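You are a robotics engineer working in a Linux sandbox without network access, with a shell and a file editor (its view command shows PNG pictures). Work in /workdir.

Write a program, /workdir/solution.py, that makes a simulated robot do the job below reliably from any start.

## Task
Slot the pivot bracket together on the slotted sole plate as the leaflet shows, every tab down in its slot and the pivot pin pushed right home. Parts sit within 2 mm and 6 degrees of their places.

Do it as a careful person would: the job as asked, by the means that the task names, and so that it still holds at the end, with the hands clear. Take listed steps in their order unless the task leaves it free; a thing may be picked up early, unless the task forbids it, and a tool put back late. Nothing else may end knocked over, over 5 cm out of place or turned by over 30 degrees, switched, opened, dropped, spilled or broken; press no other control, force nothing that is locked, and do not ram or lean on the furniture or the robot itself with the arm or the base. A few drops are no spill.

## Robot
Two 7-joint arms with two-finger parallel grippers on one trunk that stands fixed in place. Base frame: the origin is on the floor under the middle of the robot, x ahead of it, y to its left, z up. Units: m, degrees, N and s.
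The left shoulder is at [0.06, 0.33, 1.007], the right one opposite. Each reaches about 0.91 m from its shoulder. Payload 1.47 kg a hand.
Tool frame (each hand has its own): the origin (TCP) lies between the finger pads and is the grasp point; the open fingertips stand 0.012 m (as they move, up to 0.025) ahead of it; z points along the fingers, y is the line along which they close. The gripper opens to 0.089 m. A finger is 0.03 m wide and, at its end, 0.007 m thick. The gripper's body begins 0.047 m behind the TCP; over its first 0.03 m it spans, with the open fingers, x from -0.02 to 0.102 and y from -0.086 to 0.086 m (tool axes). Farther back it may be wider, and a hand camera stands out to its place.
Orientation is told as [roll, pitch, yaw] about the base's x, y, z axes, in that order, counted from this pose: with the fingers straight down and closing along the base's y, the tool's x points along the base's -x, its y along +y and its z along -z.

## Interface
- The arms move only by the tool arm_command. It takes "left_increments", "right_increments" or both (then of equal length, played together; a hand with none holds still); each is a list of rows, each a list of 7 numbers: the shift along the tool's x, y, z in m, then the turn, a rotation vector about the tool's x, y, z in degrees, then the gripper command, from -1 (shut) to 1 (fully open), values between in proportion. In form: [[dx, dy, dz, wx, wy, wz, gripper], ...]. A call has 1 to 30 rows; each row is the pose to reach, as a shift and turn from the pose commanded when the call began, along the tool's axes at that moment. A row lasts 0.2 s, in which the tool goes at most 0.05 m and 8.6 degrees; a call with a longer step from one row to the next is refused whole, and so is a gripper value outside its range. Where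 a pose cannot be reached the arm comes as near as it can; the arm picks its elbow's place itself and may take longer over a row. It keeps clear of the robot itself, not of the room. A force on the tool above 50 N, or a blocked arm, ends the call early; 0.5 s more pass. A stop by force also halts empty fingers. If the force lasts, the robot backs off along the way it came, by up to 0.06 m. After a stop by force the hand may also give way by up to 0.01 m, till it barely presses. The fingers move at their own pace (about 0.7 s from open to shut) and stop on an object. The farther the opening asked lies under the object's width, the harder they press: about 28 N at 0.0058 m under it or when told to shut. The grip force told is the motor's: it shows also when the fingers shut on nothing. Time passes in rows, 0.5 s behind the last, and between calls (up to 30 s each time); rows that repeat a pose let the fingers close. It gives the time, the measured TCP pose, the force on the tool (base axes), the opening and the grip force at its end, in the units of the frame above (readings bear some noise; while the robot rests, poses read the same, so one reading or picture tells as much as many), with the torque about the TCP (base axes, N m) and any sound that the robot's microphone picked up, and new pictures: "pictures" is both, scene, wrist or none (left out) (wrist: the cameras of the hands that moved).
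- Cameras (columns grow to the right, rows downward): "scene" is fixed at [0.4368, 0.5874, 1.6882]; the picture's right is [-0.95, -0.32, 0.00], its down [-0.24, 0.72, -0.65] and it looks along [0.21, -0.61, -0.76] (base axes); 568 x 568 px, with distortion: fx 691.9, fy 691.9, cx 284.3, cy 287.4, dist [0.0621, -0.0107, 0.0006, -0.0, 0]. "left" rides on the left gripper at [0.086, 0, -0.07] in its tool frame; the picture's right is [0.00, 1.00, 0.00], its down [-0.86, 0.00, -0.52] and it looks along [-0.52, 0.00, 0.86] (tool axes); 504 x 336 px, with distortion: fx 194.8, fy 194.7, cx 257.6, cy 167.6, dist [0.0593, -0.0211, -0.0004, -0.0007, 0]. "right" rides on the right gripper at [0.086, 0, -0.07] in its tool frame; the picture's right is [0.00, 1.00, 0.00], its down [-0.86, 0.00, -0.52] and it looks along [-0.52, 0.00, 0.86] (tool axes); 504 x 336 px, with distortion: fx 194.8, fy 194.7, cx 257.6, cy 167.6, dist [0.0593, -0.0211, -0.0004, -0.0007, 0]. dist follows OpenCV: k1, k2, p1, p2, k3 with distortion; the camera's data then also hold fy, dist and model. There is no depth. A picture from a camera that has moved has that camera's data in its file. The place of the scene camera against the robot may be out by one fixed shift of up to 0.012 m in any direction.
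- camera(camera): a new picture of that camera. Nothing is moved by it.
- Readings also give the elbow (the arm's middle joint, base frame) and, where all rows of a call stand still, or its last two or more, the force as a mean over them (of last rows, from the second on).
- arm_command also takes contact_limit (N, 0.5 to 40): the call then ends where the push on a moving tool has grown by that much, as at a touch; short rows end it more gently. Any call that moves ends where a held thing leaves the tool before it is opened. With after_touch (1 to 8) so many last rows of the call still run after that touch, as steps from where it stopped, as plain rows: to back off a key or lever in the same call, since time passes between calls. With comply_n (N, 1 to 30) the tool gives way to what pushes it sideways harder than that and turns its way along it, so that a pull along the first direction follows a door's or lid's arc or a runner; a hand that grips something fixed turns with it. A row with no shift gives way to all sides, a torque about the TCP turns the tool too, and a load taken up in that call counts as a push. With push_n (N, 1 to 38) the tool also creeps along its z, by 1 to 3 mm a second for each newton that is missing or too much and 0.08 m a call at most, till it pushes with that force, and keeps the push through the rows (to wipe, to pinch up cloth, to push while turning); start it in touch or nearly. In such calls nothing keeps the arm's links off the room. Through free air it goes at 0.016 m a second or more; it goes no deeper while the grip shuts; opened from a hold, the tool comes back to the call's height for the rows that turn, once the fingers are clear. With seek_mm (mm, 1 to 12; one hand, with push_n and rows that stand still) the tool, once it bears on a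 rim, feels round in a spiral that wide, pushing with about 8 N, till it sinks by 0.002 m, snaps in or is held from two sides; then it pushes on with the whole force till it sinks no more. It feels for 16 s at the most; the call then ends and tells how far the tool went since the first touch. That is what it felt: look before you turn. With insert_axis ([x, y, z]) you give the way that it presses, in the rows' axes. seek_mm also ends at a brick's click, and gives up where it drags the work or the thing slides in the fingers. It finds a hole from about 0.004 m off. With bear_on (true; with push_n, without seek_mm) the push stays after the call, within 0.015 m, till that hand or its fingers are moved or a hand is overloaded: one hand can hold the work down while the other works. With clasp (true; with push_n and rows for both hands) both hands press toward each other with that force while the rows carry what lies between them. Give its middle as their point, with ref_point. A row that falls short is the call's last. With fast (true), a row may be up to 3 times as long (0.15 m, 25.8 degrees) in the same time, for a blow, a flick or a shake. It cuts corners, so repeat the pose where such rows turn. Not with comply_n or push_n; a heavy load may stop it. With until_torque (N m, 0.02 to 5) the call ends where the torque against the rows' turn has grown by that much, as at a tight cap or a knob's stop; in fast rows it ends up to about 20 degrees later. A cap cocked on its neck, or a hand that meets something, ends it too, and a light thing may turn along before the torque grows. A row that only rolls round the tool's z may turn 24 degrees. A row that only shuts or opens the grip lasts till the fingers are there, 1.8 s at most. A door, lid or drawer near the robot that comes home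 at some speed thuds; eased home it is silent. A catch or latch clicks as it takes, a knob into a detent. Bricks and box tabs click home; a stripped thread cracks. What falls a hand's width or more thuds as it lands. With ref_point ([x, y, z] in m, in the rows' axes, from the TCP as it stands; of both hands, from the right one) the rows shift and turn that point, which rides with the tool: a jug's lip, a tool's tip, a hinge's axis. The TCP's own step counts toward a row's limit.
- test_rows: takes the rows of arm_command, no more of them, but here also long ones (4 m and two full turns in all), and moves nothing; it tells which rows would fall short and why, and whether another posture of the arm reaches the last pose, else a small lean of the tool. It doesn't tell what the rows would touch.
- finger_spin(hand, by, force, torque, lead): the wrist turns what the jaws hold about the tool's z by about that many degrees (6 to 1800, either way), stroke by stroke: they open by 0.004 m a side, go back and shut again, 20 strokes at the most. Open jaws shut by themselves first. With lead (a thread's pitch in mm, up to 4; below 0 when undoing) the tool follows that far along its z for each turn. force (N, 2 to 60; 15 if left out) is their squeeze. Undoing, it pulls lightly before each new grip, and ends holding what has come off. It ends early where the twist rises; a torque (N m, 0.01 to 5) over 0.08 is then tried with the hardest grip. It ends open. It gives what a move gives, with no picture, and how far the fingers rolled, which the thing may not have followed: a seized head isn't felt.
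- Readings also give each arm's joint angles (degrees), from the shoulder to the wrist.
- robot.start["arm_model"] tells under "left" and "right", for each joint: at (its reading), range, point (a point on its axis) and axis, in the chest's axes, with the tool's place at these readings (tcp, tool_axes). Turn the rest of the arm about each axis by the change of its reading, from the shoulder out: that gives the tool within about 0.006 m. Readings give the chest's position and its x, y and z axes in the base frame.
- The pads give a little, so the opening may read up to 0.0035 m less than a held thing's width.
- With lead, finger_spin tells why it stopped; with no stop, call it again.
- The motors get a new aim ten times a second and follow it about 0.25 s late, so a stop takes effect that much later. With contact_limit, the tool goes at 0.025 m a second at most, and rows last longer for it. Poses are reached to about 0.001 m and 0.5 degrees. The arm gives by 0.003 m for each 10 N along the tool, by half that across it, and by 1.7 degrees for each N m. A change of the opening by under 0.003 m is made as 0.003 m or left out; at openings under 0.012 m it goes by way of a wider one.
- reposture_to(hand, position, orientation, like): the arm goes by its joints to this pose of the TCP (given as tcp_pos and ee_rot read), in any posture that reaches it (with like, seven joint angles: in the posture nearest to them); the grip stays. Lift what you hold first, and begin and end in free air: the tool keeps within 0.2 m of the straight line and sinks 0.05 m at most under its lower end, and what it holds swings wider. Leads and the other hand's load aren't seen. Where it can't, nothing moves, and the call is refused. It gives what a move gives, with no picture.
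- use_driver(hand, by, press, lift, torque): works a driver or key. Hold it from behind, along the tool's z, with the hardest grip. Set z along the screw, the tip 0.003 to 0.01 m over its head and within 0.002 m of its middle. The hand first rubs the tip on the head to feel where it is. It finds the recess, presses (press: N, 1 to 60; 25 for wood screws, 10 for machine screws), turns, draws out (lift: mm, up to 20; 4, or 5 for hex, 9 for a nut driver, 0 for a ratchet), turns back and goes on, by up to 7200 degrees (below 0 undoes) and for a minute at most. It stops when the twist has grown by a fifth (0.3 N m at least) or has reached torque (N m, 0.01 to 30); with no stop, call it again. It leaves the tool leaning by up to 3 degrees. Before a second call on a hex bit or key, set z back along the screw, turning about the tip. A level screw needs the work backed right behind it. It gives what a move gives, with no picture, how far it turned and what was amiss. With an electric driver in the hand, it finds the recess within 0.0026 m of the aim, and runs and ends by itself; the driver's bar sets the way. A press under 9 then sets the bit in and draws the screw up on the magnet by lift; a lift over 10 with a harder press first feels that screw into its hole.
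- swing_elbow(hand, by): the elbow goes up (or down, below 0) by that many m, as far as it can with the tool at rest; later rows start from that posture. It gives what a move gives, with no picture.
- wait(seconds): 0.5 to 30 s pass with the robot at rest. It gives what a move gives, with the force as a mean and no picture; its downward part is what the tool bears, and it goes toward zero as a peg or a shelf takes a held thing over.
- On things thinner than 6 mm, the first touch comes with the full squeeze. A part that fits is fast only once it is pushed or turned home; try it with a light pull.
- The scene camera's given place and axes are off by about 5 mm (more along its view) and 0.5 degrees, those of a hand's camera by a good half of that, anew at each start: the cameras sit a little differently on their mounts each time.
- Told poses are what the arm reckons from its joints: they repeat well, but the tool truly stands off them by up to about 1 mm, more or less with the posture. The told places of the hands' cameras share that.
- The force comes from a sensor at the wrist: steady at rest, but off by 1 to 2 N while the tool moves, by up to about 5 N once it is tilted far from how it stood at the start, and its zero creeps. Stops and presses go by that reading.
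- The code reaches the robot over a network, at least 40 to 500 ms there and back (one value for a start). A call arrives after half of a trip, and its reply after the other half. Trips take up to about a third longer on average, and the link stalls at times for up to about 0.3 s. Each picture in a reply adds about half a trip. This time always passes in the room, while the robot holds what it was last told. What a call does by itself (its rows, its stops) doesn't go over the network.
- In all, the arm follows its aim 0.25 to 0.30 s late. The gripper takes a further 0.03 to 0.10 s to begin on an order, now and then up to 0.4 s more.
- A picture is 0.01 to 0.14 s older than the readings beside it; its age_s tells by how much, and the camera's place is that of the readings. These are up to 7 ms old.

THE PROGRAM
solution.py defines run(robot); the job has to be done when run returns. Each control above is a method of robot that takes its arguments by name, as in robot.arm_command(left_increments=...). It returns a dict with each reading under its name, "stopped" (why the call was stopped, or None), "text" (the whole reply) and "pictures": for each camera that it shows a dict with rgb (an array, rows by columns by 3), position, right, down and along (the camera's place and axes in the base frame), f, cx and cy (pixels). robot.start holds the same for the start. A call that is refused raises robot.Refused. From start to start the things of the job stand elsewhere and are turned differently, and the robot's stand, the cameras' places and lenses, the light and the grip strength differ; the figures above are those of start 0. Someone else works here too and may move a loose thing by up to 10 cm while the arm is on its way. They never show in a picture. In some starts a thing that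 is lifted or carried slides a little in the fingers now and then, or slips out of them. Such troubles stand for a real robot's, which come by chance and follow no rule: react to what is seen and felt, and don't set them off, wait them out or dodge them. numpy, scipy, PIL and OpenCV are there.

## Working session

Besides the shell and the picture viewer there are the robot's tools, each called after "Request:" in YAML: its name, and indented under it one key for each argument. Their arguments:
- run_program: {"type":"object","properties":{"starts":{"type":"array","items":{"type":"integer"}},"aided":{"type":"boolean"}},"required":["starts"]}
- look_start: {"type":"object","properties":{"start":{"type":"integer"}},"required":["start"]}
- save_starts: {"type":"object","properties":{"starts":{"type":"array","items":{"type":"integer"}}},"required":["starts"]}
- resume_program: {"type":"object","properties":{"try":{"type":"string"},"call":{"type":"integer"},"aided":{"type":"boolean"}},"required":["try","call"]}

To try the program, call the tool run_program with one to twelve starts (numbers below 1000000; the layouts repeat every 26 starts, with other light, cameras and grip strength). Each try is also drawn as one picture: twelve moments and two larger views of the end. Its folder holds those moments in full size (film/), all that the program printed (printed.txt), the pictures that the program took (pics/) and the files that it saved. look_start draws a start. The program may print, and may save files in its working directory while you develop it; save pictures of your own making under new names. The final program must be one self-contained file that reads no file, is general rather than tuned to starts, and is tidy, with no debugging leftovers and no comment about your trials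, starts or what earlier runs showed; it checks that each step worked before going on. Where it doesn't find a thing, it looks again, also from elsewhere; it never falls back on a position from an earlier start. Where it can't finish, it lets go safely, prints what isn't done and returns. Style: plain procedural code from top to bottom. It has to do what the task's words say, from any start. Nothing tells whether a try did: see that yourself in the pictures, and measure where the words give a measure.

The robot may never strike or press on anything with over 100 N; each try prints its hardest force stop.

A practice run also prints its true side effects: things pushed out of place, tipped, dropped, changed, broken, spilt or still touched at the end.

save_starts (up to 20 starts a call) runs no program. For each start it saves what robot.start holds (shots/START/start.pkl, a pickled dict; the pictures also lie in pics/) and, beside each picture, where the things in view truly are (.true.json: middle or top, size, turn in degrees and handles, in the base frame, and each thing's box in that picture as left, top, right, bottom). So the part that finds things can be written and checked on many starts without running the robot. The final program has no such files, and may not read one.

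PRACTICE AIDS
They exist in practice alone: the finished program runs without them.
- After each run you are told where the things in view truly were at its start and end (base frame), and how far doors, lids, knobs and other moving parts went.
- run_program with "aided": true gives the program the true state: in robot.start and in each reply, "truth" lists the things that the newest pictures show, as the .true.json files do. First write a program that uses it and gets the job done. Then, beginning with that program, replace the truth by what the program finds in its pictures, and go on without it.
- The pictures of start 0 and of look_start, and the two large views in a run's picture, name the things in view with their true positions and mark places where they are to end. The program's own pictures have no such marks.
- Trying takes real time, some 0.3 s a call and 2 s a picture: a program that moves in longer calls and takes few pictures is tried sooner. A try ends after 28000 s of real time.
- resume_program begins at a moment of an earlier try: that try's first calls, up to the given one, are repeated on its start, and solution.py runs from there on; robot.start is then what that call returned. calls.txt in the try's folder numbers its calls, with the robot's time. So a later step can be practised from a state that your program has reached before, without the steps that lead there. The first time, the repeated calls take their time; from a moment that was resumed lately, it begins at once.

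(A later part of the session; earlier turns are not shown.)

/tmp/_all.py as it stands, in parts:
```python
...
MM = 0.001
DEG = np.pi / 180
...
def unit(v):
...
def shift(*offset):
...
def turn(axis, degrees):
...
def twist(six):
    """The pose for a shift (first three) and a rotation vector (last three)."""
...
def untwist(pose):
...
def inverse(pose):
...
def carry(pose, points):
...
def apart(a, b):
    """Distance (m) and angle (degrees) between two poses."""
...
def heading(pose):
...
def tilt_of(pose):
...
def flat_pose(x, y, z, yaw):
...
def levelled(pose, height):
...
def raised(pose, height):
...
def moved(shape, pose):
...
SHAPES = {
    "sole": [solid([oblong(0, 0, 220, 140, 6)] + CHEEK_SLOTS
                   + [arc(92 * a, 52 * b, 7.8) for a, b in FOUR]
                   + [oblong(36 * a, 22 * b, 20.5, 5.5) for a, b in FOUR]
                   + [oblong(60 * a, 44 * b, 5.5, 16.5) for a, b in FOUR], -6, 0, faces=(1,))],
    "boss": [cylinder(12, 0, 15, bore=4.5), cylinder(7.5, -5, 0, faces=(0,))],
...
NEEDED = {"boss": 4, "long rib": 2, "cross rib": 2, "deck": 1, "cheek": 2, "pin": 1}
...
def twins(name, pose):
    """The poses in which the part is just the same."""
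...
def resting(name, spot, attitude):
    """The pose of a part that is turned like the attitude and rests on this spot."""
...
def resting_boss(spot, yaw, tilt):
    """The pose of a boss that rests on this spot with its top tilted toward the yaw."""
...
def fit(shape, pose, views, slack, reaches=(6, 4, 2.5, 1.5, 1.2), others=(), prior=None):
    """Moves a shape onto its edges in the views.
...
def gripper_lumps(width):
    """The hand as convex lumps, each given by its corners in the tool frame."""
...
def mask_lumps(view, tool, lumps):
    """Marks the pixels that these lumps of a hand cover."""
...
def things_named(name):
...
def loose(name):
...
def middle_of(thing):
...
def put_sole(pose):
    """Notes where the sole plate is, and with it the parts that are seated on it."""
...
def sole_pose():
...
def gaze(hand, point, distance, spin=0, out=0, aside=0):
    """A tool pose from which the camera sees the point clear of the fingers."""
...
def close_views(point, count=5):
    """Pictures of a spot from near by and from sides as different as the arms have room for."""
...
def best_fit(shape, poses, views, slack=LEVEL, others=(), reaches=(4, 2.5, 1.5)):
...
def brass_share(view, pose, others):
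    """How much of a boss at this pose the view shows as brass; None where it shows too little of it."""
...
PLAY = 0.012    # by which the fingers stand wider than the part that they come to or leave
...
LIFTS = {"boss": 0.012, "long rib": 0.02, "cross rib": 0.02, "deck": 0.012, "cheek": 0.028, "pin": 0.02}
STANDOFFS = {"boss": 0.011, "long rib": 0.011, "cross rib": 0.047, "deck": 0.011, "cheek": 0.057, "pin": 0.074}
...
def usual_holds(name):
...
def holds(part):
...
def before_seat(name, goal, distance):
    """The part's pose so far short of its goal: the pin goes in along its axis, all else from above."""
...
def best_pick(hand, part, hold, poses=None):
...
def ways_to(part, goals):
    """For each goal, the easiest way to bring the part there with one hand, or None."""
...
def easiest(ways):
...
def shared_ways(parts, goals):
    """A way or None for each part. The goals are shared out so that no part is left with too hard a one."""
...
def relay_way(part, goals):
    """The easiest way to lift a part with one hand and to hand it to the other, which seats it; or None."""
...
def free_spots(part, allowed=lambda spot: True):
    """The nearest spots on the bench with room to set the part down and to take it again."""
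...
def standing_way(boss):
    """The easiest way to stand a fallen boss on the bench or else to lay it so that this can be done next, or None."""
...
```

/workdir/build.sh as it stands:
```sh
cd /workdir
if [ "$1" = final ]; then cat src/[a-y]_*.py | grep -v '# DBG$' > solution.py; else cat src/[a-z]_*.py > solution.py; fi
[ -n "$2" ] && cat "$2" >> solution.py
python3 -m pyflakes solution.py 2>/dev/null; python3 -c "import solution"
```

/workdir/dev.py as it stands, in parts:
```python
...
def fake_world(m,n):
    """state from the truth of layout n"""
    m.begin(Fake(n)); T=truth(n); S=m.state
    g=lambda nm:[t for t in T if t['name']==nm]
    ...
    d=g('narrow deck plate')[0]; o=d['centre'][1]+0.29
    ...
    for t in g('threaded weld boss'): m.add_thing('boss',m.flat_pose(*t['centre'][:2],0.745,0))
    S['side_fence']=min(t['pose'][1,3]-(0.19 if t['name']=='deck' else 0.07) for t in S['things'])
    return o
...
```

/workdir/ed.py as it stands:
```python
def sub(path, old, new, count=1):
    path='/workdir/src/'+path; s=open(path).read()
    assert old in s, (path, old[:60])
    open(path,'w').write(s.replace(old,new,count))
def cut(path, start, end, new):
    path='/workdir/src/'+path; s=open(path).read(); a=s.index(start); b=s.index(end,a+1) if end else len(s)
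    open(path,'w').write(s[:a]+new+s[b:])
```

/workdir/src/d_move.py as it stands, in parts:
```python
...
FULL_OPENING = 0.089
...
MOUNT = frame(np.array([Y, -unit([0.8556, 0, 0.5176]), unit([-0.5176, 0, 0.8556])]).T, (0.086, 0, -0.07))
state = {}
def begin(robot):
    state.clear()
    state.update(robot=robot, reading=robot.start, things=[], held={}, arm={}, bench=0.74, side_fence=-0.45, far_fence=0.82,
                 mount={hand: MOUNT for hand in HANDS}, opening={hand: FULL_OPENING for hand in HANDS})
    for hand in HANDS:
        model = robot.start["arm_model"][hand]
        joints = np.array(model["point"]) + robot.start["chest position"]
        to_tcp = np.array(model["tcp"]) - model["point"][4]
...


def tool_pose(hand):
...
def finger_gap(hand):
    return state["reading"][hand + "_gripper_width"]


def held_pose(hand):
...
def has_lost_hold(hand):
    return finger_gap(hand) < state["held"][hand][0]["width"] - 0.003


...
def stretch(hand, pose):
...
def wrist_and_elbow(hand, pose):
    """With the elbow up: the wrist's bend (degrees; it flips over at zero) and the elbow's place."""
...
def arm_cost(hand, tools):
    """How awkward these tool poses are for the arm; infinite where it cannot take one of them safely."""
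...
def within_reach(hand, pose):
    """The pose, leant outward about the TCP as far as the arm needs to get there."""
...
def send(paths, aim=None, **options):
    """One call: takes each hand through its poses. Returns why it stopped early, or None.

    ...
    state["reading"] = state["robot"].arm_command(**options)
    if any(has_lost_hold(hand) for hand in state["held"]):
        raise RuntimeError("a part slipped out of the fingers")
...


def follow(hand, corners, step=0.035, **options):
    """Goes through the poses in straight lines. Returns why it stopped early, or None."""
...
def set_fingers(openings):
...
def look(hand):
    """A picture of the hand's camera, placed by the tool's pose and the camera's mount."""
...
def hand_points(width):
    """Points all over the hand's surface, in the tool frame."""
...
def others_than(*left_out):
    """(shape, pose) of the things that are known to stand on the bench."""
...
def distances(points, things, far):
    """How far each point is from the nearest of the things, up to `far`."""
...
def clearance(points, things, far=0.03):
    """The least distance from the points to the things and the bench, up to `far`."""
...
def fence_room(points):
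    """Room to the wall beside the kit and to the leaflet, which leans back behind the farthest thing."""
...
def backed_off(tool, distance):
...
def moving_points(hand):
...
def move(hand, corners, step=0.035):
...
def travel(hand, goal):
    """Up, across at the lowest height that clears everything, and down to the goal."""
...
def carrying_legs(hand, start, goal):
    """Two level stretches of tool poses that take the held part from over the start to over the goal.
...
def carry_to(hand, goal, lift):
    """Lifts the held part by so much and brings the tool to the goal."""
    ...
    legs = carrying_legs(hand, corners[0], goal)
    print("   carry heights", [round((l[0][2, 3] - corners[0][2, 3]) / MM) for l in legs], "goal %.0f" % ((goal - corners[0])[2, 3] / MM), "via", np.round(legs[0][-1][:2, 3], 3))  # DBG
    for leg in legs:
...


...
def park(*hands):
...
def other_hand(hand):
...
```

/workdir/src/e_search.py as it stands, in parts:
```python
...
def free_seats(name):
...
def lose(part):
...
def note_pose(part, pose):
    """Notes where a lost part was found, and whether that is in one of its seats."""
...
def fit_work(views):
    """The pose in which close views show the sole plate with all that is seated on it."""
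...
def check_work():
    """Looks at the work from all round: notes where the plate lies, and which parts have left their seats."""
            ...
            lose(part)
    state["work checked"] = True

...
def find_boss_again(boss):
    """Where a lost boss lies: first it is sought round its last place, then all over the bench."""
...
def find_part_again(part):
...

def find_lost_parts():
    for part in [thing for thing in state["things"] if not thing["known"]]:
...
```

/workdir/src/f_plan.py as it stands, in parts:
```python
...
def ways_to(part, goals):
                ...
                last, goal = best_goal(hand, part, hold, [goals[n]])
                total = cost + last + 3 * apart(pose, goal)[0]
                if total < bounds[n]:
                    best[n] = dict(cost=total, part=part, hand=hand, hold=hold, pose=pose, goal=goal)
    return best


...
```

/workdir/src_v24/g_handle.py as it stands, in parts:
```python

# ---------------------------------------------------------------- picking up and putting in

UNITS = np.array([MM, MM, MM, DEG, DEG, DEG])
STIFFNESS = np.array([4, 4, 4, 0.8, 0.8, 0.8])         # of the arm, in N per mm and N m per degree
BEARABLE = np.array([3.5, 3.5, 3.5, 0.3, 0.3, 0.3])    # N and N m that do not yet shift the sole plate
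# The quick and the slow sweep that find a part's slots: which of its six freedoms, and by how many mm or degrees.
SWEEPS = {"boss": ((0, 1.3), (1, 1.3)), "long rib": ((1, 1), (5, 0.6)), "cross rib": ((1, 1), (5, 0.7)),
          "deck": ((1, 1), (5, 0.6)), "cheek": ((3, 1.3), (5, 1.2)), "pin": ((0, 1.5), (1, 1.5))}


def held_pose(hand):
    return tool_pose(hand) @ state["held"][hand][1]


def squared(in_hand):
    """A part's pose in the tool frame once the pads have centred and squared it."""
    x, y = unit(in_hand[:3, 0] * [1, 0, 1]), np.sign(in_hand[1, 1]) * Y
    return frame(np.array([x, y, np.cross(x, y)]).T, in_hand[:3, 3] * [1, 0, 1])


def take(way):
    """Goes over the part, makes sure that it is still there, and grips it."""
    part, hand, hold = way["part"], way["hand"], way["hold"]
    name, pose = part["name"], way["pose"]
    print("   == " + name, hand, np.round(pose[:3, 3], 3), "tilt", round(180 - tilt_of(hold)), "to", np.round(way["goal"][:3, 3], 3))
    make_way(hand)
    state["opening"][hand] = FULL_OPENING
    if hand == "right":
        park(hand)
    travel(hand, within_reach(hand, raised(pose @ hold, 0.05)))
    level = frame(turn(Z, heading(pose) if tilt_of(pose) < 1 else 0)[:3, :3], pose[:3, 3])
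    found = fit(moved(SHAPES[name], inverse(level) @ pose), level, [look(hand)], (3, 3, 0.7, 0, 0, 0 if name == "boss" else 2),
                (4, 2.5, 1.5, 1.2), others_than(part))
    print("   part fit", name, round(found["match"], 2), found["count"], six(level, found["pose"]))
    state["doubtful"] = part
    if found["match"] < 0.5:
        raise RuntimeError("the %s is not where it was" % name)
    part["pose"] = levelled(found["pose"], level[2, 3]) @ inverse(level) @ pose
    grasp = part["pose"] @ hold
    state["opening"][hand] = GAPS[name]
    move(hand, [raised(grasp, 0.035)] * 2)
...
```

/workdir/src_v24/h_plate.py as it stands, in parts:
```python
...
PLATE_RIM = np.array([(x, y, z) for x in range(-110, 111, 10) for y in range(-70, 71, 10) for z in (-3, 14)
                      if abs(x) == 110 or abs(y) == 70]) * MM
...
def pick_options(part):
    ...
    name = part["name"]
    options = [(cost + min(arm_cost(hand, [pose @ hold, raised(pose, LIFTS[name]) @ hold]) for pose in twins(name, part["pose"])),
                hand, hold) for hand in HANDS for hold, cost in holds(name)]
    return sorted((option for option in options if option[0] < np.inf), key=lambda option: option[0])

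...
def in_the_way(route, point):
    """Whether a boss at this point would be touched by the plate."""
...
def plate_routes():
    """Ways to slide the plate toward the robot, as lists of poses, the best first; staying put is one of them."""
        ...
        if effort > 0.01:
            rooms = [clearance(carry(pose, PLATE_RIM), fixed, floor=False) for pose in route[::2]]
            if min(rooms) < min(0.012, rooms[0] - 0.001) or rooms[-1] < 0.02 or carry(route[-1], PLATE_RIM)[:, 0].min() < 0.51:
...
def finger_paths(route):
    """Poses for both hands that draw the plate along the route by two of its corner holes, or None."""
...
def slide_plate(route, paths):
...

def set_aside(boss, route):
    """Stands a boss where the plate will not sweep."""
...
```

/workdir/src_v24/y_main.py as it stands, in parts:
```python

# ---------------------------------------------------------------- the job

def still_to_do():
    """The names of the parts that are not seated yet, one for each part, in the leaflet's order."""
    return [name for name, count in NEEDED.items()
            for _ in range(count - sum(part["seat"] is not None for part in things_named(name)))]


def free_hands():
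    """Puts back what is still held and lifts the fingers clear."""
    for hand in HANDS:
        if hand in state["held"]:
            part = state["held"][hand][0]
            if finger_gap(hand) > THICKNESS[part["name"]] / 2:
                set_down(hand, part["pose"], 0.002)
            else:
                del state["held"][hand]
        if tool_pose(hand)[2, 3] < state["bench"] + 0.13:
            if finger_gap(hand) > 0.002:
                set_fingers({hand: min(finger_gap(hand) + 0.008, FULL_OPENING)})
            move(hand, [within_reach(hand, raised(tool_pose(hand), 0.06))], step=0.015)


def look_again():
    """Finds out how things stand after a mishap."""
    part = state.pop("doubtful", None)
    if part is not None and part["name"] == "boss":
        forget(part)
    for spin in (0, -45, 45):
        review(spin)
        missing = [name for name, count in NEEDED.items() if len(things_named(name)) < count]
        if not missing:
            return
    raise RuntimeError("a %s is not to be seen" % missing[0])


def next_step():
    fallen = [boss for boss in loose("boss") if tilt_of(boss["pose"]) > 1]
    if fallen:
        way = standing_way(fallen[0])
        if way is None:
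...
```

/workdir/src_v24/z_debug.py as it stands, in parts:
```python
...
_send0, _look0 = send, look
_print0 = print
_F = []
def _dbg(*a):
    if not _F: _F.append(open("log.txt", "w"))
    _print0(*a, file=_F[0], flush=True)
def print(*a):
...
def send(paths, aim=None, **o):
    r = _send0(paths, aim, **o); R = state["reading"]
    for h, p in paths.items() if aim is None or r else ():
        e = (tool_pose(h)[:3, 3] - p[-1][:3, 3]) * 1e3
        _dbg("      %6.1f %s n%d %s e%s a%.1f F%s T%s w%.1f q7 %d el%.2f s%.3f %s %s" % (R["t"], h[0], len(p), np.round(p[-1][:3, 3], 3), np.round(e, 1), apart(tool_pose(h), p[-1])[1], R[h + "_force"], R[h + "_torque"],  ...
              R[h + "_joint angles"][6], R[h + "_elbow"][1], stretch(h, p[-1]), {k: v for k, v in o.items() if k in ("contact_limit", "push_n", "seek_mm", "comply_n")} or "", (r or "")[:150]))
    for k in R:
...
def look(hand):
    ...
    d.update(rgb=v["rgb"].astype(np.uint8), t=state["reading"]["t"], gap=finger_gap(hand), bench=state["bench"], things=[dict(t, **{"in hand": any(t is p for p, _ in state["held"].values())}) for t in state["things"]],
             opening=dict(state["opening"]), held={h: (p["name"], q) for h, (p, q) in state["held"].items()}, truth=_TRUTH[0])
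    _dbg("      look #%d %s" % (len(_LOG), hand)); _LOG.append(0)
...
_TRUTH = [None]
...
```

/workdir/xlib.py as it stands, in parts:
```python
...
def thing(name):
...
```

```bash
cd /workdir; python3 - <<'EOF'
from ed import *
sub('d_move.py','''    return finger_gap(hand) < state["held"][hand][0]["width"] - 0.003''','''    return finger_gap(hand) < state["grip"][hand] - 0.003''')
sub('d_move.py','''    state.update(robot=robot, reading=robot.start, things=[], held={}, arm={}, bench=0.74, side_fence=-0.45, far_fence=0.82,
                 mount=''','''    state.update(robot=robot, reading=robot.start, things=[], held={}, grip={}, arm={},
                 bench=0.74, side_fence=-0.45, far_fence=0.82, plate_near=False, work_in_doubt=False,
                 mount=''')
sub('d_move.py','''    if any(has_lost_hold''','''    state["work_in_doubt"] |= "thud" in str(state["reading"].get("heard"))
    if any(has_lost_hold''')
sub('e_search.py','''state["work checked"] = True''','''state["work_in_doubt"] = False''')
cut('e_search.py','def find_lost_parts',None,'''def find_again(part):
    """Looks for a lost part and notes where it lies; whether it was found."""
    pose = find_boss_again(part) if part["name"] == "boss" else find_part_again(part)
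    if pose is not None:
        note_pose(part, pose)
    return pose is not None
''')
open('src/g_handle.py','w').write('''

# ---------------------------------------------------------------- picking up and putting in

UNITS = np.array([MM, MM, MM, DEG, DEG, DEG])
STIFFNESS = np.array([4, 4, 4, 0.8, 0.8, 0.8])    # of the arm, in N per mm and N m per degree
BEARABLE = np.array([3, 3, 3, 0.3, 0.3, 0.3])     # N and N m that do not yet shift the sole plate
# The quick and the slow sweep that find a part's slots: which of its six freedoms, and by how many mm or degrees.
SWEEPS = {"boss": ((0, 1.3), (1, 1.3)), "long rib": ((1, 1), (5, 0.6)), "cross rib": ((1, 1), (5, 0.7)),
          "deck": ((1, 1), (5, 0.6)), "cheek": ((3, 1.3), (5, 1.2)), "pin": ((0, 1.5), (1, 1.5))}


def grip(hand, part, pose, hold):
    """Brings the fingers round a part that has this pose and shuts them; the pads centre and square it."""
    grasp = pose @ hold["tool"]
    set_fingers({hand: hold["width"] + PLAY})
    move(hand, [backed_off(grasp, 0.035)])
    if follow(hand, [grasp], contact_limit=6) and apart(tool_pose(hand), grasp)[0] > 0.002:
        raise RuntimeError("the fingers met something on their way to the " + part["name"])
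    set_fingers({hand: 0})
    if abs(finger_gap(hand) - hold["width"]) > 0.002:
        raise RuntimeError("the fingers missed the " + part["name"])
    off = untwist(inverse(tool_pose(hand)) @ grasp) * [1, 0, 1, 0, 1, 0]
    state["held"][hand], state["grip"][hand] = (part, twist(off) @ inverse(hold["tool"])), finger_gap(hand)


def take(way):
    """Goes over the part, makes sure that it is still there, and grips it."""
    part, hand, hold, pose = way["part"], way["hand"], way["hold"], way["pose"]
    name, things = part["name"], others_than()
    print("   == " + name, hand, np.round(pose[:3, 3], 3), "lean", round(180 - tilt_of(pose @ hold["tool"])), "w", hold["width"], "cost %.1f" % way["cost"], "to", np.round(way["goal"][:3, 3], 3))  # DBG
    park(*HANDS)
    for height in np.arange(0.05, 0.15, 0.01):
        over = within_reach(hand, backed_off(pose @ hold["tool"], height))
        if clearance(carry(over, hand_points(FULL_OPENING)), things) > 0.008:
            break
    state["opening"][hand] = FULL_OPENING
    travel(hand, over)
    level = flat_pose(*pose[:3, 3], heading(pose))
    found = fit(moved(SHAPES[name], inverse(level) @ pose), level, [look(hand)], (3, 3, 0.7, 0, 0, 0 if name == "boss" else 2),
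                (4, 2.5, 1.5, 1.2), others_than(part))
    print("   part fit", name, round(found["match"], 2), found["count"], six(level, found["pose"]))  # DBG
    lose(part)
    if found["match"] < (0.35 if part["astray"] else 0.48):
        raise RuntimeError("the %s is not where it was" % name)
    part["pose"] = levelled(found["pose"], level[2, 3]) @ inverse(level) @ pose
    grip(hand, part, part["pose"], hold)


def let_go(hand):
    state["held"].pop(hand, None)
    set_fingers({hand: min(finger_gap(hand) + PLAY, FULL_OPENING)})
    move(hand, [within_reach(hand, backed_off(tool_pose(hand), 0.045))], step=0.015)


def wrench_on(hand):
    return np.array([state["reading"][hand + "_force"], state["reading"][hand + "_torque"]])


def feel_in(hand, goal, way_out, tare, patience, drops_home=False):
    """Works the held part to its goal in short steps, led by the force; whether it got there.

    Poses are kept as offsets from the goal, in mm and degrees, with z along the way out. While the
    part sinks it gives way to what touches it; where it bears on a rim it is swept to and fro.
    A part that drops home by itself is there as soon as it has entered.
    """
    part, in_hand = state["held"][hand]
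    out = way_out @ goal[:3, :3]
    lean = twist(np.r_[0, 0, 0, unit(np.cross(Z, out)) * np.arccos(np.clip(out[2], -1, 1))])
    goal, in_hand = goal @ lean, in_hand @ lean
    quick, slow = np.zeros((2, 6))
    (first, quick[first]), (second, slow[second]) = SWEEPS[part["name"]]
    unswept = (quick == 0) & (slow == 0) & (np.arange(6) < 2)
    aim = untwist(inverse(goal) @ tool_pose(hand) @ in_hand) / UNITS
    middle, level, stuck = np.zeros(6), np.inf, 0
    while True:
        now = untwist(inverse(goal) @ tool_pose(hand) @ in_hand) / UNITS
        force, torque = (wrench_on(hand) - tare) @ goal[:3, :3]
        push = np.r_[force, torque + np.cross(carry(inverse(goal), tool_pose(hand)[:3, 3]) - now[:3] * MM, force)]
        level, stuck = (now[2], 0) if now[2] < level - 0.4 else (level, stuck + 1)
        print("      feel", stuck, np.round(now, 1), np.round(push[:3], 1), np.round(push[3:], 2))  # DBG
        deep = now[2] < 2.3
        if deep and drops_home:
            return True
        home = deep and stuck > 0 and push[2] > 4
        over = home or stuck > patience + 4 * deep or now[2] < -6
        wanted, limit = middle, BEARABLE.copy()
        if over:
            limit[:] = 0
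        elif stuck > 2 and not deep:
            size, phase = min(0.7 + stuck / 50, 1.8), 2 * np.pi * (stuck - 2)
            wanted = middle + size * (quick * np.sin(phase / 13) + slow * np.sin(phase / 47))
        elif np.linalg.norm(force) > 1.3:
            limit[:2] = 0
            middle[unswept] = now[unswept]
        error = (wanted - now) * (np.abs(wanted - now) > [0.25, 0.25, 0, 0, 0, 0])
        new = aim + np.clip(0.7 * error, (push - limit) / STIFFNESS, (push + limit) / STIFFNESS)
        press = 0.5 if over else 5.5 if deep or stuck % 13 == 2 else 3.2
        new[2] = aim[2] + (push[2] - press) / 2.5 if stuck or over else now[2] - np.clip(now[2] + 0.5, 1.2, 3)
        stopped = send({hand: [goal @ twist(new * UNITS) @ inverse(in_hand)]}, goal @ twist(aim * UNITS) @ inverse(in_hand))
        if stopped:
            raise RuntimeError("the %s could not be put in (%s)" % (part["name"], stopped.split(";")[0]))
        if over:
            return home
        aim = new


def set_down(hand, goal, lift):
    """Carries the held part to a place on the bench or in its rack and leaves it there."""
    part, in_hand = state["held"][hand]
    carry_to(hand, raised(goal, LIFTS[part["name"]]) @ inverse(in_hand), lift)
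    feel_in(hand, goal, Z, wrench_on(hand), 20)
    part.update(pose=goal, known=True)
    let_go(hand)


def watch(watcher):
    """A picture by one hand's camera of what the other one holds."""
    view, hand = look(watcher), other_hand(watcher)
    mask_lumps(view, tool_pose(hand), gripper_lumps(finger_gap(hand)))
    return view


def side_views(hand):
    """A picture of the held part's face by the other hand's camera, if that hand has room."""
    watcher, pose = other_hand(hand), held_pose(hand)
    face = pose[:3, 0 if state["held"][hand][0]["name"] == "boss" else 1]
    busy = cKDTree(carry(tool_pose(hand), moving_points(hand)))
    things, points = others_than(), hand_points(FULL_OPENING)
    options = []
    for distance, out, swing_by in itertools.product((0.24, 0.3), (70, 60, 50), (0, 20, -20, 40, -40)):
        tool = shift(pose[:3, 3]) @ turn(Z, swing_by) @ shift(-pose[:3, 3]) @ gaze(watcher, pose[:3, 3], distance, 0, out)
        placed = carry(tool, points)
        if (arm_cost(watcher, [tool]) < np.inf and clearance(placed, things) > 0.02
                and fence_room(placed) > 0.06 and busy.query(placed[::3])[0].min() > 0.06):
            sight = unit(pose[:3, 3] - (tool @ MOUNT)[:3, 3])
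            options.append((min(abs(sight @ face), 0.55) - distance - abs(swing_by) / 400, tool))
    if not options:
        return []
    state["opening"][watcher] = FULL_OPENING
    travel(watcher, max(options, key=lambda option: option[0])[1])
    view = watch(watcher)
    park(watcher)
    view["pose"] = sole_pose() @ inverse(fit_work([view])) @ view["pose"]
    return [view]


def measure_hold(hand, views):
    """Finds out from the hand's own picture and these views how the part sits in the fingers, as it may have slid."""
    part, pads = state["held"][hand][0], tool_pose(hand) @ shift(0, 0, 0.015)
    at_pads = inverse(pads) @ held_pose(hand)
    starts = [backed_off(pads, -down) @ turn(Y, tilt) for down in (0, 0.005, 0.01) for tilt in (0, 6, -6)]
    found = best_fit(moved(SHAPES[part["name"]], at_pads), starts, views + [look(hand)], (6, 0.5, 6, 0.2, 6, 0.3), others_than())
    print("  hold", part["name"], len(views), round(found["match"], 2), found["count"], six(held_pose(hand), found["pose"] @ at_pads))  # DBG
    if found["match"] > 0.4:
        state["held"][hand] = (part, inverse(tool_pose(hand)) @ found["pose"] @ at_pads)


def hand_over(way):
    """Holds the part up for the other hand, which takes it."""
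    giver, taker, part = way["hand"], other_hand(way["hand"]), way["part"]
    carry_to(giver, way["meeting"] @ inverse(state["held"][giver][1]), LIFTS[part["name"]])
    state["opening"][taker] = FULL_OPENING
    travel(taker, held_pose(giver) @ way["second"]["tool"] @ shift(0, 0, -0.08))
    measure_hold(giver, [watch(taker)])
    grip(taker, part, held_pose(giver), way["second"])
    let_go(giver)
    park(giver)


def line_up(hand, seat):
    """Looks at the held part and the plate together and sets the part just before its seat; gives the goal."""
    (part, in_hand), view = state["held"][hand], look(hand)
    name = part["name"]
    held = fit(SHAPES[name], held_pose(hand), [view], (3, 1, 3, 0.2, 3, 0.3), (6, 4, 2.5, 1.5, 1.2))
    print("   held fit", name, round(held["match"], 2), held["count"], six(held_pose(hand), held["pose"]))  # DBG
    in_hand = shift(0, (inverse(tool_pose(hand)) @ held["pose"] - in_hand)[1, 3], 0) @ in_hand
    state["held"][hand] = (part, in_hand)
    put_sole(levelled(fit_work([view]), sole_pose()[2, 3]))
    ready = before_seat(name, sole_pose() @ seat, STANDOFFS[name])
    distance, angle = apart(held_pose(hand), ready)
    if distance > 0.0015 or angle > 0.8:
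        move(hand, [ready @ inverse(in_hand)], step=0.005)
    return sole_pose() @ seat


def put_in(hand, goal):
    """Carries the held part to its seat, feels it home, lets go and checks that it sits."""
    part, in_hand = state["held"][hand]
    name, seat = part["name"], inverse(sole_pose()) @ goal
    way_out = (before_seat(name, goal, 1) - goal)[:3, 3]
    carry_to(hand, before_seat(name, goal, STANDOFFS[name]) @ inverse(in_hand), LIFTS[name])
    tare = wrench_on(hand)
    for attempt in range(3):
        if attempt or part["astray"] and name != "boss":
            measure_hold(hand, side_views(hand))
        goal = line_up(hand, seat)
        if feel_in(hand, goal, way_out, tare, 4, name == "boss"):
            break
        measure_hold(hand, side_views(hand))
        if feel_in(hand, goal, way_out, tare, 60, name == "boss"):
            break
        move(hand, [shift(way_out * (STANDOFFS[name] - (held_pose(hand) - goal)[:3, 3] @ way_out)) @ tool_pose(hand)], 0.003)
    else:
        raise RuntimeError("the %s would not go in" % name)
    print("   in", name, hand, attempt, six(goal, held_pose(hand)))  # DBG
    part.update(pose=goal, seat=seat, known=True)
    let_go(hand)
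    check_seat(part, way_out, look(hand))


def check_seat(part, way_out, view):
    """A glance at the part that was just seated and at the bosses; any doubt calls for a look from all round."""
    slack = (4, 0.5, 0.5, 0.5, 2, 2) if part["name"] == "pin" else (0.5, 0.5, 4, 2, 2, 0.5)
    found = fit(SHAPES[part["name"]], part["pose"], [view], slack, (5, 3, 2, 1.5, 1.2), others_than(part))
    shares = [brass_share(view, boss["pose"], others_than(boss)) for boss in things_named("boss") if boss["seat"] is not None]
    print("   seat fit", part["name"], round(found["match"], 2), found["count"], six(part["pose"], found["pose"]), [s if s is None else round(s, 2) for s in shares])  # DBG
    if (found["match"] < 0.45 or (found["pose"] - part["pose"])[:3, 3] @ way_out > 0.002
            or any(share is not None and share < 0.3 for share in shares)):
        state["work_in_doubt"] = True
''')
sub('h_plate.py','''    options = [(cost + min(arm_cost(hand, [pose @ hold, raised(pose, LIFTS[name]) @ hold]) for pose in twins(name, part["pose"])),
                hand, hold) for hand in HANDS for hold, cost in holds(name)]
''','''    options = [(hold["cost"] + min(arm_cost(hand, [pose @ hold["tool"], raised(pose, LIFTS[name]) @ hold["tool"]])
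                                   for pose in twins(name, part["pose"])), hand, hold["tool"])
               for hand in HANDS for hold in usual_holds(name)]
''')
sub('h_plate.py','clearance(carry(pose, PLATE_RIM), fixed, floor=False)','distances(carry(pose, PLATE_RIM), fixed, 0.03).min()')
sub('h_plate.py','''    for hand in HANDS:
        park(hand)
''','''    park(*HANDS)
''')
cut('h_plate.py','def set_aside',None,'''def clearing_way(boss, route):
    """A way to stand a boss where the plate will not sweep, or None."""
    spots = free_spots(boss, lambda spot: not any(in_the_way(route, spot + 0.012 * way) for way in (X, -X, Y, -Y)))
    return easiest(ways_to(boss, [resting_boss(spot, 0, 0) for spot in spots]))


def bring_plate_near():
    """One step toward having the plate where the arms can build on it. It is slid while bare, as it may jolt."""
    for route in plate_routes()[:12]:
        if np.allclose(route[0], route[-1]):
            break
        paths = finger_paths(route)
        ways = [clearing_way(boss, route) for boss in things_named("boss") if paths and in_the_way(route, boss["pose"][:3, 3])]
        if paths and all(ways):
            if ways:
                take(ways[0])
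                return set_down(ways[0]["hand"], ways[0]["goal"], LIFTS["boss"])
            slide_plate(route, paths)
            state["work_in_doubt"] = True
            break
    state["plate_near"] = True
''')
open('src/y_main.py','w').write('''

# ---------------------------------------------------------------- the job

def still_to_do():
    """The names of the parts that are not seated yet, one for each part, in the leaflet's order."""
    return [name for name, count in NEEDED.items()
            for _ in range(count - sum(part["seat"] is not None for part in things_named(name)))]


def put_back(hand):
    """Sets the held part down where it came from, or else on a free spot."""
    part, in_hand = state["held"][hand]
    hold = dict(tool=inverse(in_hand), width=finger_gap(hand))
    cost, goal = best_pick(hand, part, hold, [part["pose"]])
    spots = free_spots(part)
    if cost == np.inf and spots:
        goal = best_pick(hand, part, hold, [resting(part["name"], spot, held_pose(hand)) for spot in spots])[1]
    set_down(hand, goal, 0.005)
    lose(part)


def free_hands():
    """After a mishap: notes where a part was lost, draws the fingers clear and puts back what is still held."""
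    for hand in list(filter(has_lost_hold, state["held"])):
        state["held"][hand][0]["pose"] = held_pose(hand)
        del state["held"][hand]
    for hand in HANDS:
        if (hand not in state["held"] or len(state["held"]) == 2) and tool_pose(hand)[2, 3] < state["bench"] + 0.22:
            if finger_gap(hand) > 0.002:
                let_go(hand)
            else:
                move(hand, [within_reach(hand, backed_off(tool_pose(hand), 0.045))], step=0.015)
    for hand in list(state["held"]):
        park(other_hand(hand))
        put_back(hand)
    park(*HANDS)


def next_step():
    """Does the next thing toward the finished bracket; False where there is no way to go on."""
    name = still_to_do()[0]
    parts = sorted(loose(name), key=lambda part: np.linalg.norm(middle_of(part)[:2] - sole_pose()[:2, 3]))
    fallen = [part for part in parts if name == "boss" and tilt_of(part["pose"]) > 1]
    if fallen:
        way = standing_way(fallen[0])
        if way:
            take(way)
            set_down(way["hand"], way["goal"], LIFTS["boss"])
        return bool(way)
    if not state["plate_near"]:
        bring_plate_near()
        return True
    goals = [sole_pose() @ seat for seat in free_seats(name)]
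    astray = [part for part in parts if part["astray"] and name != "boss"]
    way = easiest(ways_to(astray[0], goals)) or relay_way(astray[0], goals) if astray else easiest(shared_ways(parts, goals))
    if way:
        take(way)
        if "meeting" in way:
            hand_over(way)
        put_in(other_hand(way["hand"]) if "meeting" in way else way["hand"], way["goal"])
        state["work_in_doubt"] |= not still_to_do()
    return bool(way)


def build():
    """Seats one part after the other. After a mishap it frees the hands, looks again and goes on."""
    mishaps = handled = 0
    for _ in range(60):
        try:
            if handled < mishaps:
                free_hands()
                handled = mishaps
            if state["work_in_doubt"]:
                check_work()
            lost = [thing for thing in state["things"] if not thing["known"]]
            if not all(map(find_again, lost)) or not still_to_do() or not next_step():
                return
        except (RuntimeError, state["robot"].Refused) as trouble:
            print("Looking again:", trouble)
            mishaps, state["work_in_doubt"] = mishaps + 1, True
            if mishaps > 8:
                return


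def withdraw(hand):
    """Lowers what the hand may still hold until it is borne, lets go and takes the arm home."""
    if hand in state["held"] and not has_lost_hold(hand):
        follow(hand, [raised(tool_pose(hand), -0.15)], contact_limit=4)
    if hand in state["held"] or tool_pose(hand)[2, 3] < state["bench"] + 0.05:
        let_go(hand)
    park(hand)


def run(robot):
    begin(robot)
    for step in (survey, build):
        try:
            step()
        except (RuntimeError, robot.Refused) as trouble:
            print("Stopped:", trouble)
            break
    for hand in HANDS:
        try:
            withdraw(hand)
        except (RuntimeError, robot.Refused) as trouble:
            print("The %s arm did not get home: %s" % (hand, trouble))
    print("Not seated: " + ", ".join(still_to_do()) if still_to_do() else "The bracket is together.")
''')
sub('z_debug.py','''    _dbg(*a)
    if not str(a[0]).startswith("   "): _print0(*a)''','''    if str(a[0]).startswith(("Looking again", "Stopped")): a = ("TROUBLE", state["reading"]["t"]) + a[1:]
    _dbg(*a)
    if not str(a[0]).startswith(("   ", "  hold")): _print0(*a)
def six(a, b):
    return np.round(untwist(inverse(a) @ b) / [MM, MM, MM, DEG, DEG, DEG], 2)''')
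sub('z_debug.py','''    r = _send0(paths, aim, **o); R = state["reading"]
''','''    try: r = _send0(paths, aim, **o)
    except RuntimeError:
        _dbg("      LOST", state["reading"]["t"], state["reading"]["stopped"], state["reading"].get("heard"), [(p["name"], np.round(held_pose(h)[:3, 3], 3)) for h, (p, q) in state["held"].items()]); raise
    R = state["reading"]
''')
sub('z_debug.py','q7 %d el%.2f s%.3f %s %s"','q7 %d el%.2f s%.3f q6 %d %s %s %s"')
sub('z_debug.py','stretch(h, p[-1]), {','stretch(h, p[-1]), R[h + "_joint angles"][5], "pred %d %.2f" % (lambda b, e: (b, e[1]))(*wrist_and_elbow(h, within_reach(h, p[-1]))), {')
sub('z_debug.py','''truth=_TRUTH[0])''','''truth=_TRUTH[0],
             extra={k: (dict(state[k]) if k == "grip" else state[k]) for k in ("grip", "far_fence", "side_fence", "plate_near")})''')
EOF
sed -i "s/    S\['side_fence'\]=min/    S['far_fence']=max(.82,*(t['pose'][0,3]+.025 for t in S['things'])); S['side_fence']=min/" dev.py
cat >> dev.py <<'EOF'
def six(a,b):
    from scipy.spatial.transform import Rotation as R
    p=np.linalg.inv(a)@b; return np.round(np.r_[p[:3,3]*1e3,R.from_matrix(p[:3,:3]).as_rotvec(degrees=True)],2)
_load=load
def load(*n):
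    m=_load(*n); m.six=six; return m
EOF
sh build.sh
cat > t8.py <<'EOF'
from dev import *
import time,sys
m=load(*"abcdefghy")
fake_world(m,3); S=m.state
m.put_sole(m.flat_pose(.66,-.024,.746,89))
for b,p in zip(m.things_named('boss'),((.571,-.2),(.821,.052),(.54,.189),(.54,.129))): b['pose']=m.flat_pose(*p,.745,0)
for name,c in m.NEEDED.items():
    for _ in range(c):
        t=time.time(); w=m.easiest(m.shared_ways(m.loose(name),[m.sole_pose()@s for s in m.free_seats(name)])); t1=time.time()
        h=w['hand']; H=w['hold']['tool']; w['part']['known']=False; S['held'][h]=(w['part'],m.inverse(H)); S['opening'][h]=0; S['reading'][h+'_gripper_width']=w['hold']['width']
        a=m.raised(w['pose'],m.LIFTS[name])@H; b=m.before_seat(name,w['goal'],m.STANDOFFS[name])@H
        L=m.carrying_legs(h,a,b); t2=time.time()
        print(name,h,w['pose'][:2,3],w['goal'][:2,3],'cost %.1f tilt %d'%(w['cost'],180-m.tilt_of(H)),'rise',[round((l[0][2,3]-a[2,3])*1e3) for l in L],'goal %.0f'%((b[2,3]-a[2,3])*1e3),'via',L[0][-1][:2,3],'%.1f %.1f s'%(t1-t,t2-t1))
        S['held'].clear(); w['part'].update(pose=w['goal'],seat=m.inverse(m.sole_pose())@w['goal'],known=True)
EOF
python3 t8.py
```

```text
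boss left [0.54 0.19] [0.61 0.07] cost 0.8 tilt 5 rise [24, 0] goal 0 via [0.62 0.1 ] 10.3 1.0 s
boss right [ 0.57 -0.2 ] [ 0.71 -0.12] cost 1.0 tilt 5 rise [0, 0] goal 0 via [ 0.63 -0.17] 4.7 0.1 s
boss right [0.54 0.13] [ 0.61 -0.12] cost 1.1 tilt 5 rise [0, 0] goal 0 via [ 0.62 -0.07] 2.1 0.2 s
boss left [0.82 0.05] [0.71 0.07] cost 2.7 tilt 30 rise [0, 0] goal 0 via [0.75 0.07] 0.3 0.1 s
long rib left [0.71 0.2 ] [ 0.64 -0.02] cost 1.2 tilt 0 rise [4, -8] goal -14 via [0.67 0.  ] 0.5 1.5 s
long rib left [0.76 0.2 ] [ 0.68 -0.02] cost 2.6 tilt 15 rise [4, 4] goal -14 via [0.68 0.13] 0.1 1.8 s
cross rib left [0.66 0.2 ] [0.66 0.04] cost 0.9 tilt 0 rise [6, 30] goal 22 via [0.69 0.1 ] 0.2 1.7 s
cross rib left [0.61 0.2 ] [ 0.66 -0.08] cost 2.6 tilt 10 rise [6, 36] goal 22 via [0.64 0.16] 0.1 2.3 s
deck right [ 0.67 -0.29] [ 0.66 -0.02] cost 1.3 tilt 0 rise [30, 42] goal 23 via [ 0.66 -0.13] 0.1 4.5 s
cheek right [ 0.77 -0.33] [ 0.66 -0.04] cost 2.9 tilt 0 rise [6, 30] goal 25 via [ 0.65 -0.18] 0.2 0.8 s
cheek right [ 0.77 -0.25] [ 0.66 -0.  ] cost 2.9 tilt 10 rise [6, 30] goal 25 via [ 0.72 -0.02] 0.1 0.8 s
pin right [ 0.58 -0.31] [ 0.66 -0.05] cost 1.8 tilt 0 rise [6, 24] goal 38 via [ 0.65 -0.22] 0.1 0.9 s
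```

```bash
cd /workdir; python3 - <<'EOF'
from ed import *
sub('f_plan.py','''                total = cost + last + 3 * apart(pose, goal)[0]
                if total < bounds[n]:
                    best[n] = dict(cost=total, part=part, hand=hand, hold=hold, pose=pose, goal=goal)
    return best
''','''                if cost + last < bounds[n]:
                    best[n] = dict(cost=cost + last, part=part, hand=hand, hold=hold, pose=pose, goal=goal)
    return [way and dict(way, cost=way["cost"] + 3 * apart(way["pose"], way["goal"])[0]) for way in best]
''')
EOF
cat > drop.py <<'EOF'

# ---- forced drops (development only)
_rng = np.random.default_rng()
DROPS = {}
_carry0 = carry_to
def carry_to(hand, goal, lift):
    part = state["held"][hand][0]; name = part["name"]
    if not DROPS.get(name) or part["astray"]:
        return _carry0(hand, goal, lift)
    DROPS[name] -= 1
    start = raised(tool_pose(hand), lift); legs = carrying_legs(hand, start, goal)
    n = len(legs[0]) + len(legs[-1]); k = int(_rng.integers(n // 6, n - 2))
    move(hand, [start, legs[0][0]], step=0.01)
    leg = legs[0]
    if k >= len(leg):
        move(hand, leg[2:-1:2] + leg[-1:], step=0.018); k -= len(leg); leg = legs[-1]; move(hand, leg[:1], step=0.01)
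    k = max(0, min(k, len(leg) - 3))
    move(hand, leg[2:k:2] + leg[k:k + 1], step=0.018)
    part["pose"] = held_pose(hand); del state["held"][hand]
    state["opening"][hand] = min(FULL_OPENING, finger_gap(hand) + 0.045)
    follow(hand, leg[k + 1:k + 4] + [leg[min(k + 3, len(leg) - 1)]] * 2)
    _dbg("   DROP", name, np.round(part["pose"][:3, 3], 3), state["reading"].get("heard"))
    raise RuntimeError("forced drop of " + name)
EOF
cat drop.py > snip.py; cat >> snip.py <<'EOF'
def find_part_again(part):
    _dbg("   VIEWS", part["name"], len(_LOG))
    close_views(np.r_[middle_of(part)[:2], state["bench"] + 0.01])
    state["things"] = [t for t in state["things"] if t is not part]
    NEEDED[part["name"]] -= 1
    return np.eye(4)
def check_work(): state["work_in_doubt"] = False
_run0 = run
def run(robot):
    kind = int(abs(robot.start["right_tcp_pos"][0]) * 1e4 + abs(robot.start["left_tcp_pos"][1]) * 1e4) % 3
    DROPS.update([{"long rib": 2, "cross rib": 2, "deck": 1, "cheek": 2, "pin": 1}, {"cross rib": 2, "deck": 1, "cheek": 2, "pin": 1}, {"cheek": 2, "pin": 1}][kind])
    print("kind", kind)
    _run0(robot)
EOF
sh build.sh dev snip.py
```

```text
(no output)
```

Request:
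run_program:
  starts: [16,17,18]
  aided: true

```text
start 16: the program ran to its end; ended at 548 s after 273 calls; force stops 0; side effects: none; picture: runs/031_start16/film.png
truly, at the start (base frame, m): slotted sole plate middle [0.712, -0.048, 0.743], turned -96.0 degrees; long rib middle [0.71, 0.195, 0.771], turned -90.0 degrees; sloped cross rib middle [0.61, 0.195, 0.769], turned -90.0 degrees; round-topped cheek plate middle [0.765, -0.247, 0.799], turned -90.0 degrees; long rib middle [0.76, 0.195, 0.771], turned -90.0 degrees; sloped cross rib middle [0.66, 0.195, 0.769], turned -90.0 degrees; round-topped cheek plate middle [0.765, -0.333, 0.799], turned -90.0 degrees; narrow deck plate middle [0.67, -0.29, 0.765], turned -90.0 degrees; threaded weld boss middle [0.551, 0.01, 0.75], turned -37.0 degrees; threaded weld boss middle [0.596, 0.077, 0.75], turned 7.0 degrees; threaded weld boss middle [0.823, -0.157, 0.75], turned 102.0 degrees; threaded weld boss middle [0.547, -0.079, 0.75], turned -30.0 degrees; pivot pin middle [0.584, -0.29, 0.764], turned 0.0 degrees
truly, at the end (base frame, m): slotted sole plate middle [0.712, -0.048, 0.743], turned -96.0 degrees; long rib middle [0.685, 0.119, 0.763], turned -93.0 degrees; sloped cross rib middle [0.703, 0.066, 0.783], turned -26.0 degrees; round-topped cheek plate middle [0.765, -0.247, 0.799], turned -90.0 degrees; long rib middle [0.741, 0.044, 0.748], turned -92.0 degrees; sloped cross rib middle [0.729, 0.102, 0.762], turned -44.0 degrees; round-topped cheek plate middle [0.765, -0.333, 0.799], turned -90.0 degrees; narrow deck plate middle [0.679, -0.15, 0.758], turned -96.0 degrees; threaded weld boss middle [0.669, 0.049, 0.751], turned -59.0 degrees; threaded weld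 boss middle [0.773, 0.039, 0.751], turned 80.0 degrees; threaded weld boss middle [0.754, -0.144, 0.751], turned 51.0 degrees; threaded weld boss middle [0.651, -0.134, 0.751], turned -21.0 degrees; pivot pin middle [0.584, -0.29, 0.764], turned 0.0 degrees
kind 0
TROUBLE 227.8 forced drop of long rib
TROUBLE 293.0 forced drop of long rib
TROUBLE 358.8 forced drop of cross rib
TROUBLE 424.1 forced drop of cross rib
TROUBLE 488.3 forced drop of deck
TROUBLE 502.6 a move was cut short (out of reach)
TROUBLE 516.5 a move was cut short (out of reach)
TROUBLE 530.5 a move was cut short (out of reach)
TROUBLE 544.5 a move was cut short (out of reach)
Not seated: deck, cheek, cheek, pin

start 17: the program ran to its end; ended at 170 s after 100 calls; force stops 0; side effects: none; picture: runs/031_start17/film.png
truly, at the start (base frame, m): slotted sole plate middle [0.713, -0.06, 0.743], turned -92.0 degrees; long rib middle [0.71, 0.195, 0.771], turned -90.0 degrees; sloped cross rib middle [0.61, 0.195, 0.769], turned -90.0 degrees; round-topped cheek plate middle [0.765, -0.247, 0.799], turned -90.0 degrees; long rib middle [0.76, 0.195, 0.771], turned -90.0 degrees; sloped cross rib middle [0.66, 0.195, 0.769], turned -90.0 degrees; round-topped cheek plate middle [0.765, -0.333, 0.799], turned -90.0 degrees; narrow deck plate middle [0.67, -0.29, 0.765], turned -90.0 degrees; threaded weld boss middle [0.651, 0.3, 0.75], turned 152.0 degrees; threaded weld boss middle [0.861, 0.002, 0.75], turned -86.0 degrees; threaded weld boss middle [0.6, -0.187, 0.75], turned 68.0 degrees; threaded weld boss middle [0.587, -0.133, 0.75], turned -112.0 degrees; pivot pin middle [0.584, -0.29, 0.764], turned 0.0 degrees; orange star knob middle [0.57, 0.585, 0.754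], turned 0.0 degrees; blue stop pin middle [0.587, 0.516, 0.768], turned -90.0 degrees; red spacer block middle [0.575, 0.684, 0.75], turned -90.0 degrees
truly, at the end (base frame, m): slotted sole plate middle [0.713, -0.06, 0.743], turned -92.0 degrees; long rib middle [0.71, 0.195, 0.771], turned -90.0 degrees; sloped cross rib middle [0.61, 0.195, 0.769], turned -90.0 degrees; round-topped cheek plate middle [0.765, -0.247, 0.799], turned -90.0 degrees; long rib middle [0.76, 0.195, 0.771], turned -90.0 degrees; sloped cross rib middle [0.66, 0.195, 0.769], turned -90.0 degrees; round-topped cheek plate middle [0.765, -0.333, 0.799], turned -90.0 degrees; narrow deck plate middle [0.67, -0.29, 0.765], turned -90.0 degrees; threaded weld boss middle [0.664, 0.034, 0.751], turned 105.0 degrees; threaded weld boss middle [0.861, 0.002, 0.75], turned -86.0 degrees; threaded weld boss middle [0.762, -0.154, 0.751], turned 143.0 degrees; threaded weld boss middle [0.658, -0.15, 0.751], turned -86.0 degrees; pivot pin middle [0.584, -0.29, 0.764], turned 0.0 degrees; blue stop pin middle [0.587, 0.404, 0.768], turned -90.0 degrees; blue stop pin middle [0.587, 0.46, 0.768], turned -90.0 degrees; blue stop pin middle [0.643, 0.404, 0.768], turned -90.0 degrees
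kind 1
Not seated: boss, long rib, long rib, cross rib, cross rib, deck, cheek, cheek, pin

start 18: the program ran to its end; ended at 811 s after 351 calls; force stops 0; side effects: none; picture: runs/031_start18/film.png
truly, at the start (base frame, m): slotted sole plate middle [0.7, -0.016, 0.743], turned -91.0 degrees; long rib middle [0.71, 0.195, 0.771], turned -90.0 degrees; sloped cross rib middle [0.61, 0.195, 0.769], turned -90.0 degrees; round-topped cheek plate middle [0.765, -0.247, 0.799], turned -90.0 degrees; long rib middle [0.76, 0.195, 0.771], turned -90.0 degrees; sloped cross rib middle [0.66, 0.195, 0.769], turned -90.0 degrees; round-topped cheek plate middle [0.765, -0.333, 0.799], turned -90.0 degrees; narrow deck plate middle [0.67, -0.29, 0.765], turned -90.0 degrees; threaded weld boss middle [0.558, 0.162, 0.75], turned -43.0 degrees; threaded weld boss middle [0.583, -0.07, 0.75], turned 179.0 degrees; threaded weld boss middle [0.815, -0.166, 0.75], turned 11.0 degrees; threaded weld boss middle [0.817, -0.33, 0.75], turned 44.0 degrees; pivot pin middle [0.584, -0.29, 0.764], turned 0.0 degrees; blue stop pin middle [0.587, 0.516, 0.768], turned -90.0 degrees; blue stop pin middle [0.587, 0.46, 0.768], turned -90.0 degrees; orange star knob middle [0.57, 0.585, 0.754], turned 0.0 degrees
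truly, at the end (base frame, m): slotted sole plate middle [0.701, -0.016, 0.743], turned -93.0 degrees; long rib middle [0.712, 0.102, 0.759], turned -105.0 degrees; sloped cross rib middle [0.65, 0.129, 0.786], turned -55.0 degrees; round-topped cheek plate middle [0.694, -0.132, 0.76], turned -124.0 degrees; long rib middle [0.619, 0.051, 0.756], turned -95.0 degrees; sloped cross rib middle [0.672, 0.121, 0.763], turned -78.0 degrees; round-topped cheek plate middle [0.88, -0.146, 0.784], turned 177.0 degrees; narrow deck plate middle [0.681, -0.082, 0.757], turned -88.0 degrees; threaded weld boss middle [0.832, -0.175, 0.752], turned -155.0 degrees; threaded weld boss middle [0.754, -0.141, 0.75], turned 4.0 degrees; threaded weld boss middle [0.645, -0.105, 0.751], turned -74.0 degrees; pivot pin middle [0.611, -0.255, 0.751], turned -3.0 degrees; blue stop pin middle [0.587, 0.404, 0.768], turned -90.0 degrees; blue stop pin middle [0.643, 0.404, 0.768], turned -90.0 degrees; blue stop pin middle [0.643, 0.46, 0.768], turned -90.0 degrees; short frame tube middle [0.76, 0.401, 0.752], turned 0.0 degrees
kind 0
TROUBLE 275.7 forced drop of long rib
TROUBLE 348.8 forced drop of long rib
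TROUBLE 420.9 forced drop of cross rib
TROUBLE 491.0 forced drop of cross rib
TROUBLE 569.5 forced drop of deck
TROUBLE 646.0 forced drop of cheek
TROUBLE 719.9 forced drop of cheek
TROUBLE 790.0 forced drop of pin
TROUBLE 806.9 a move was cut short (out of reach)
Not seated: pin
```

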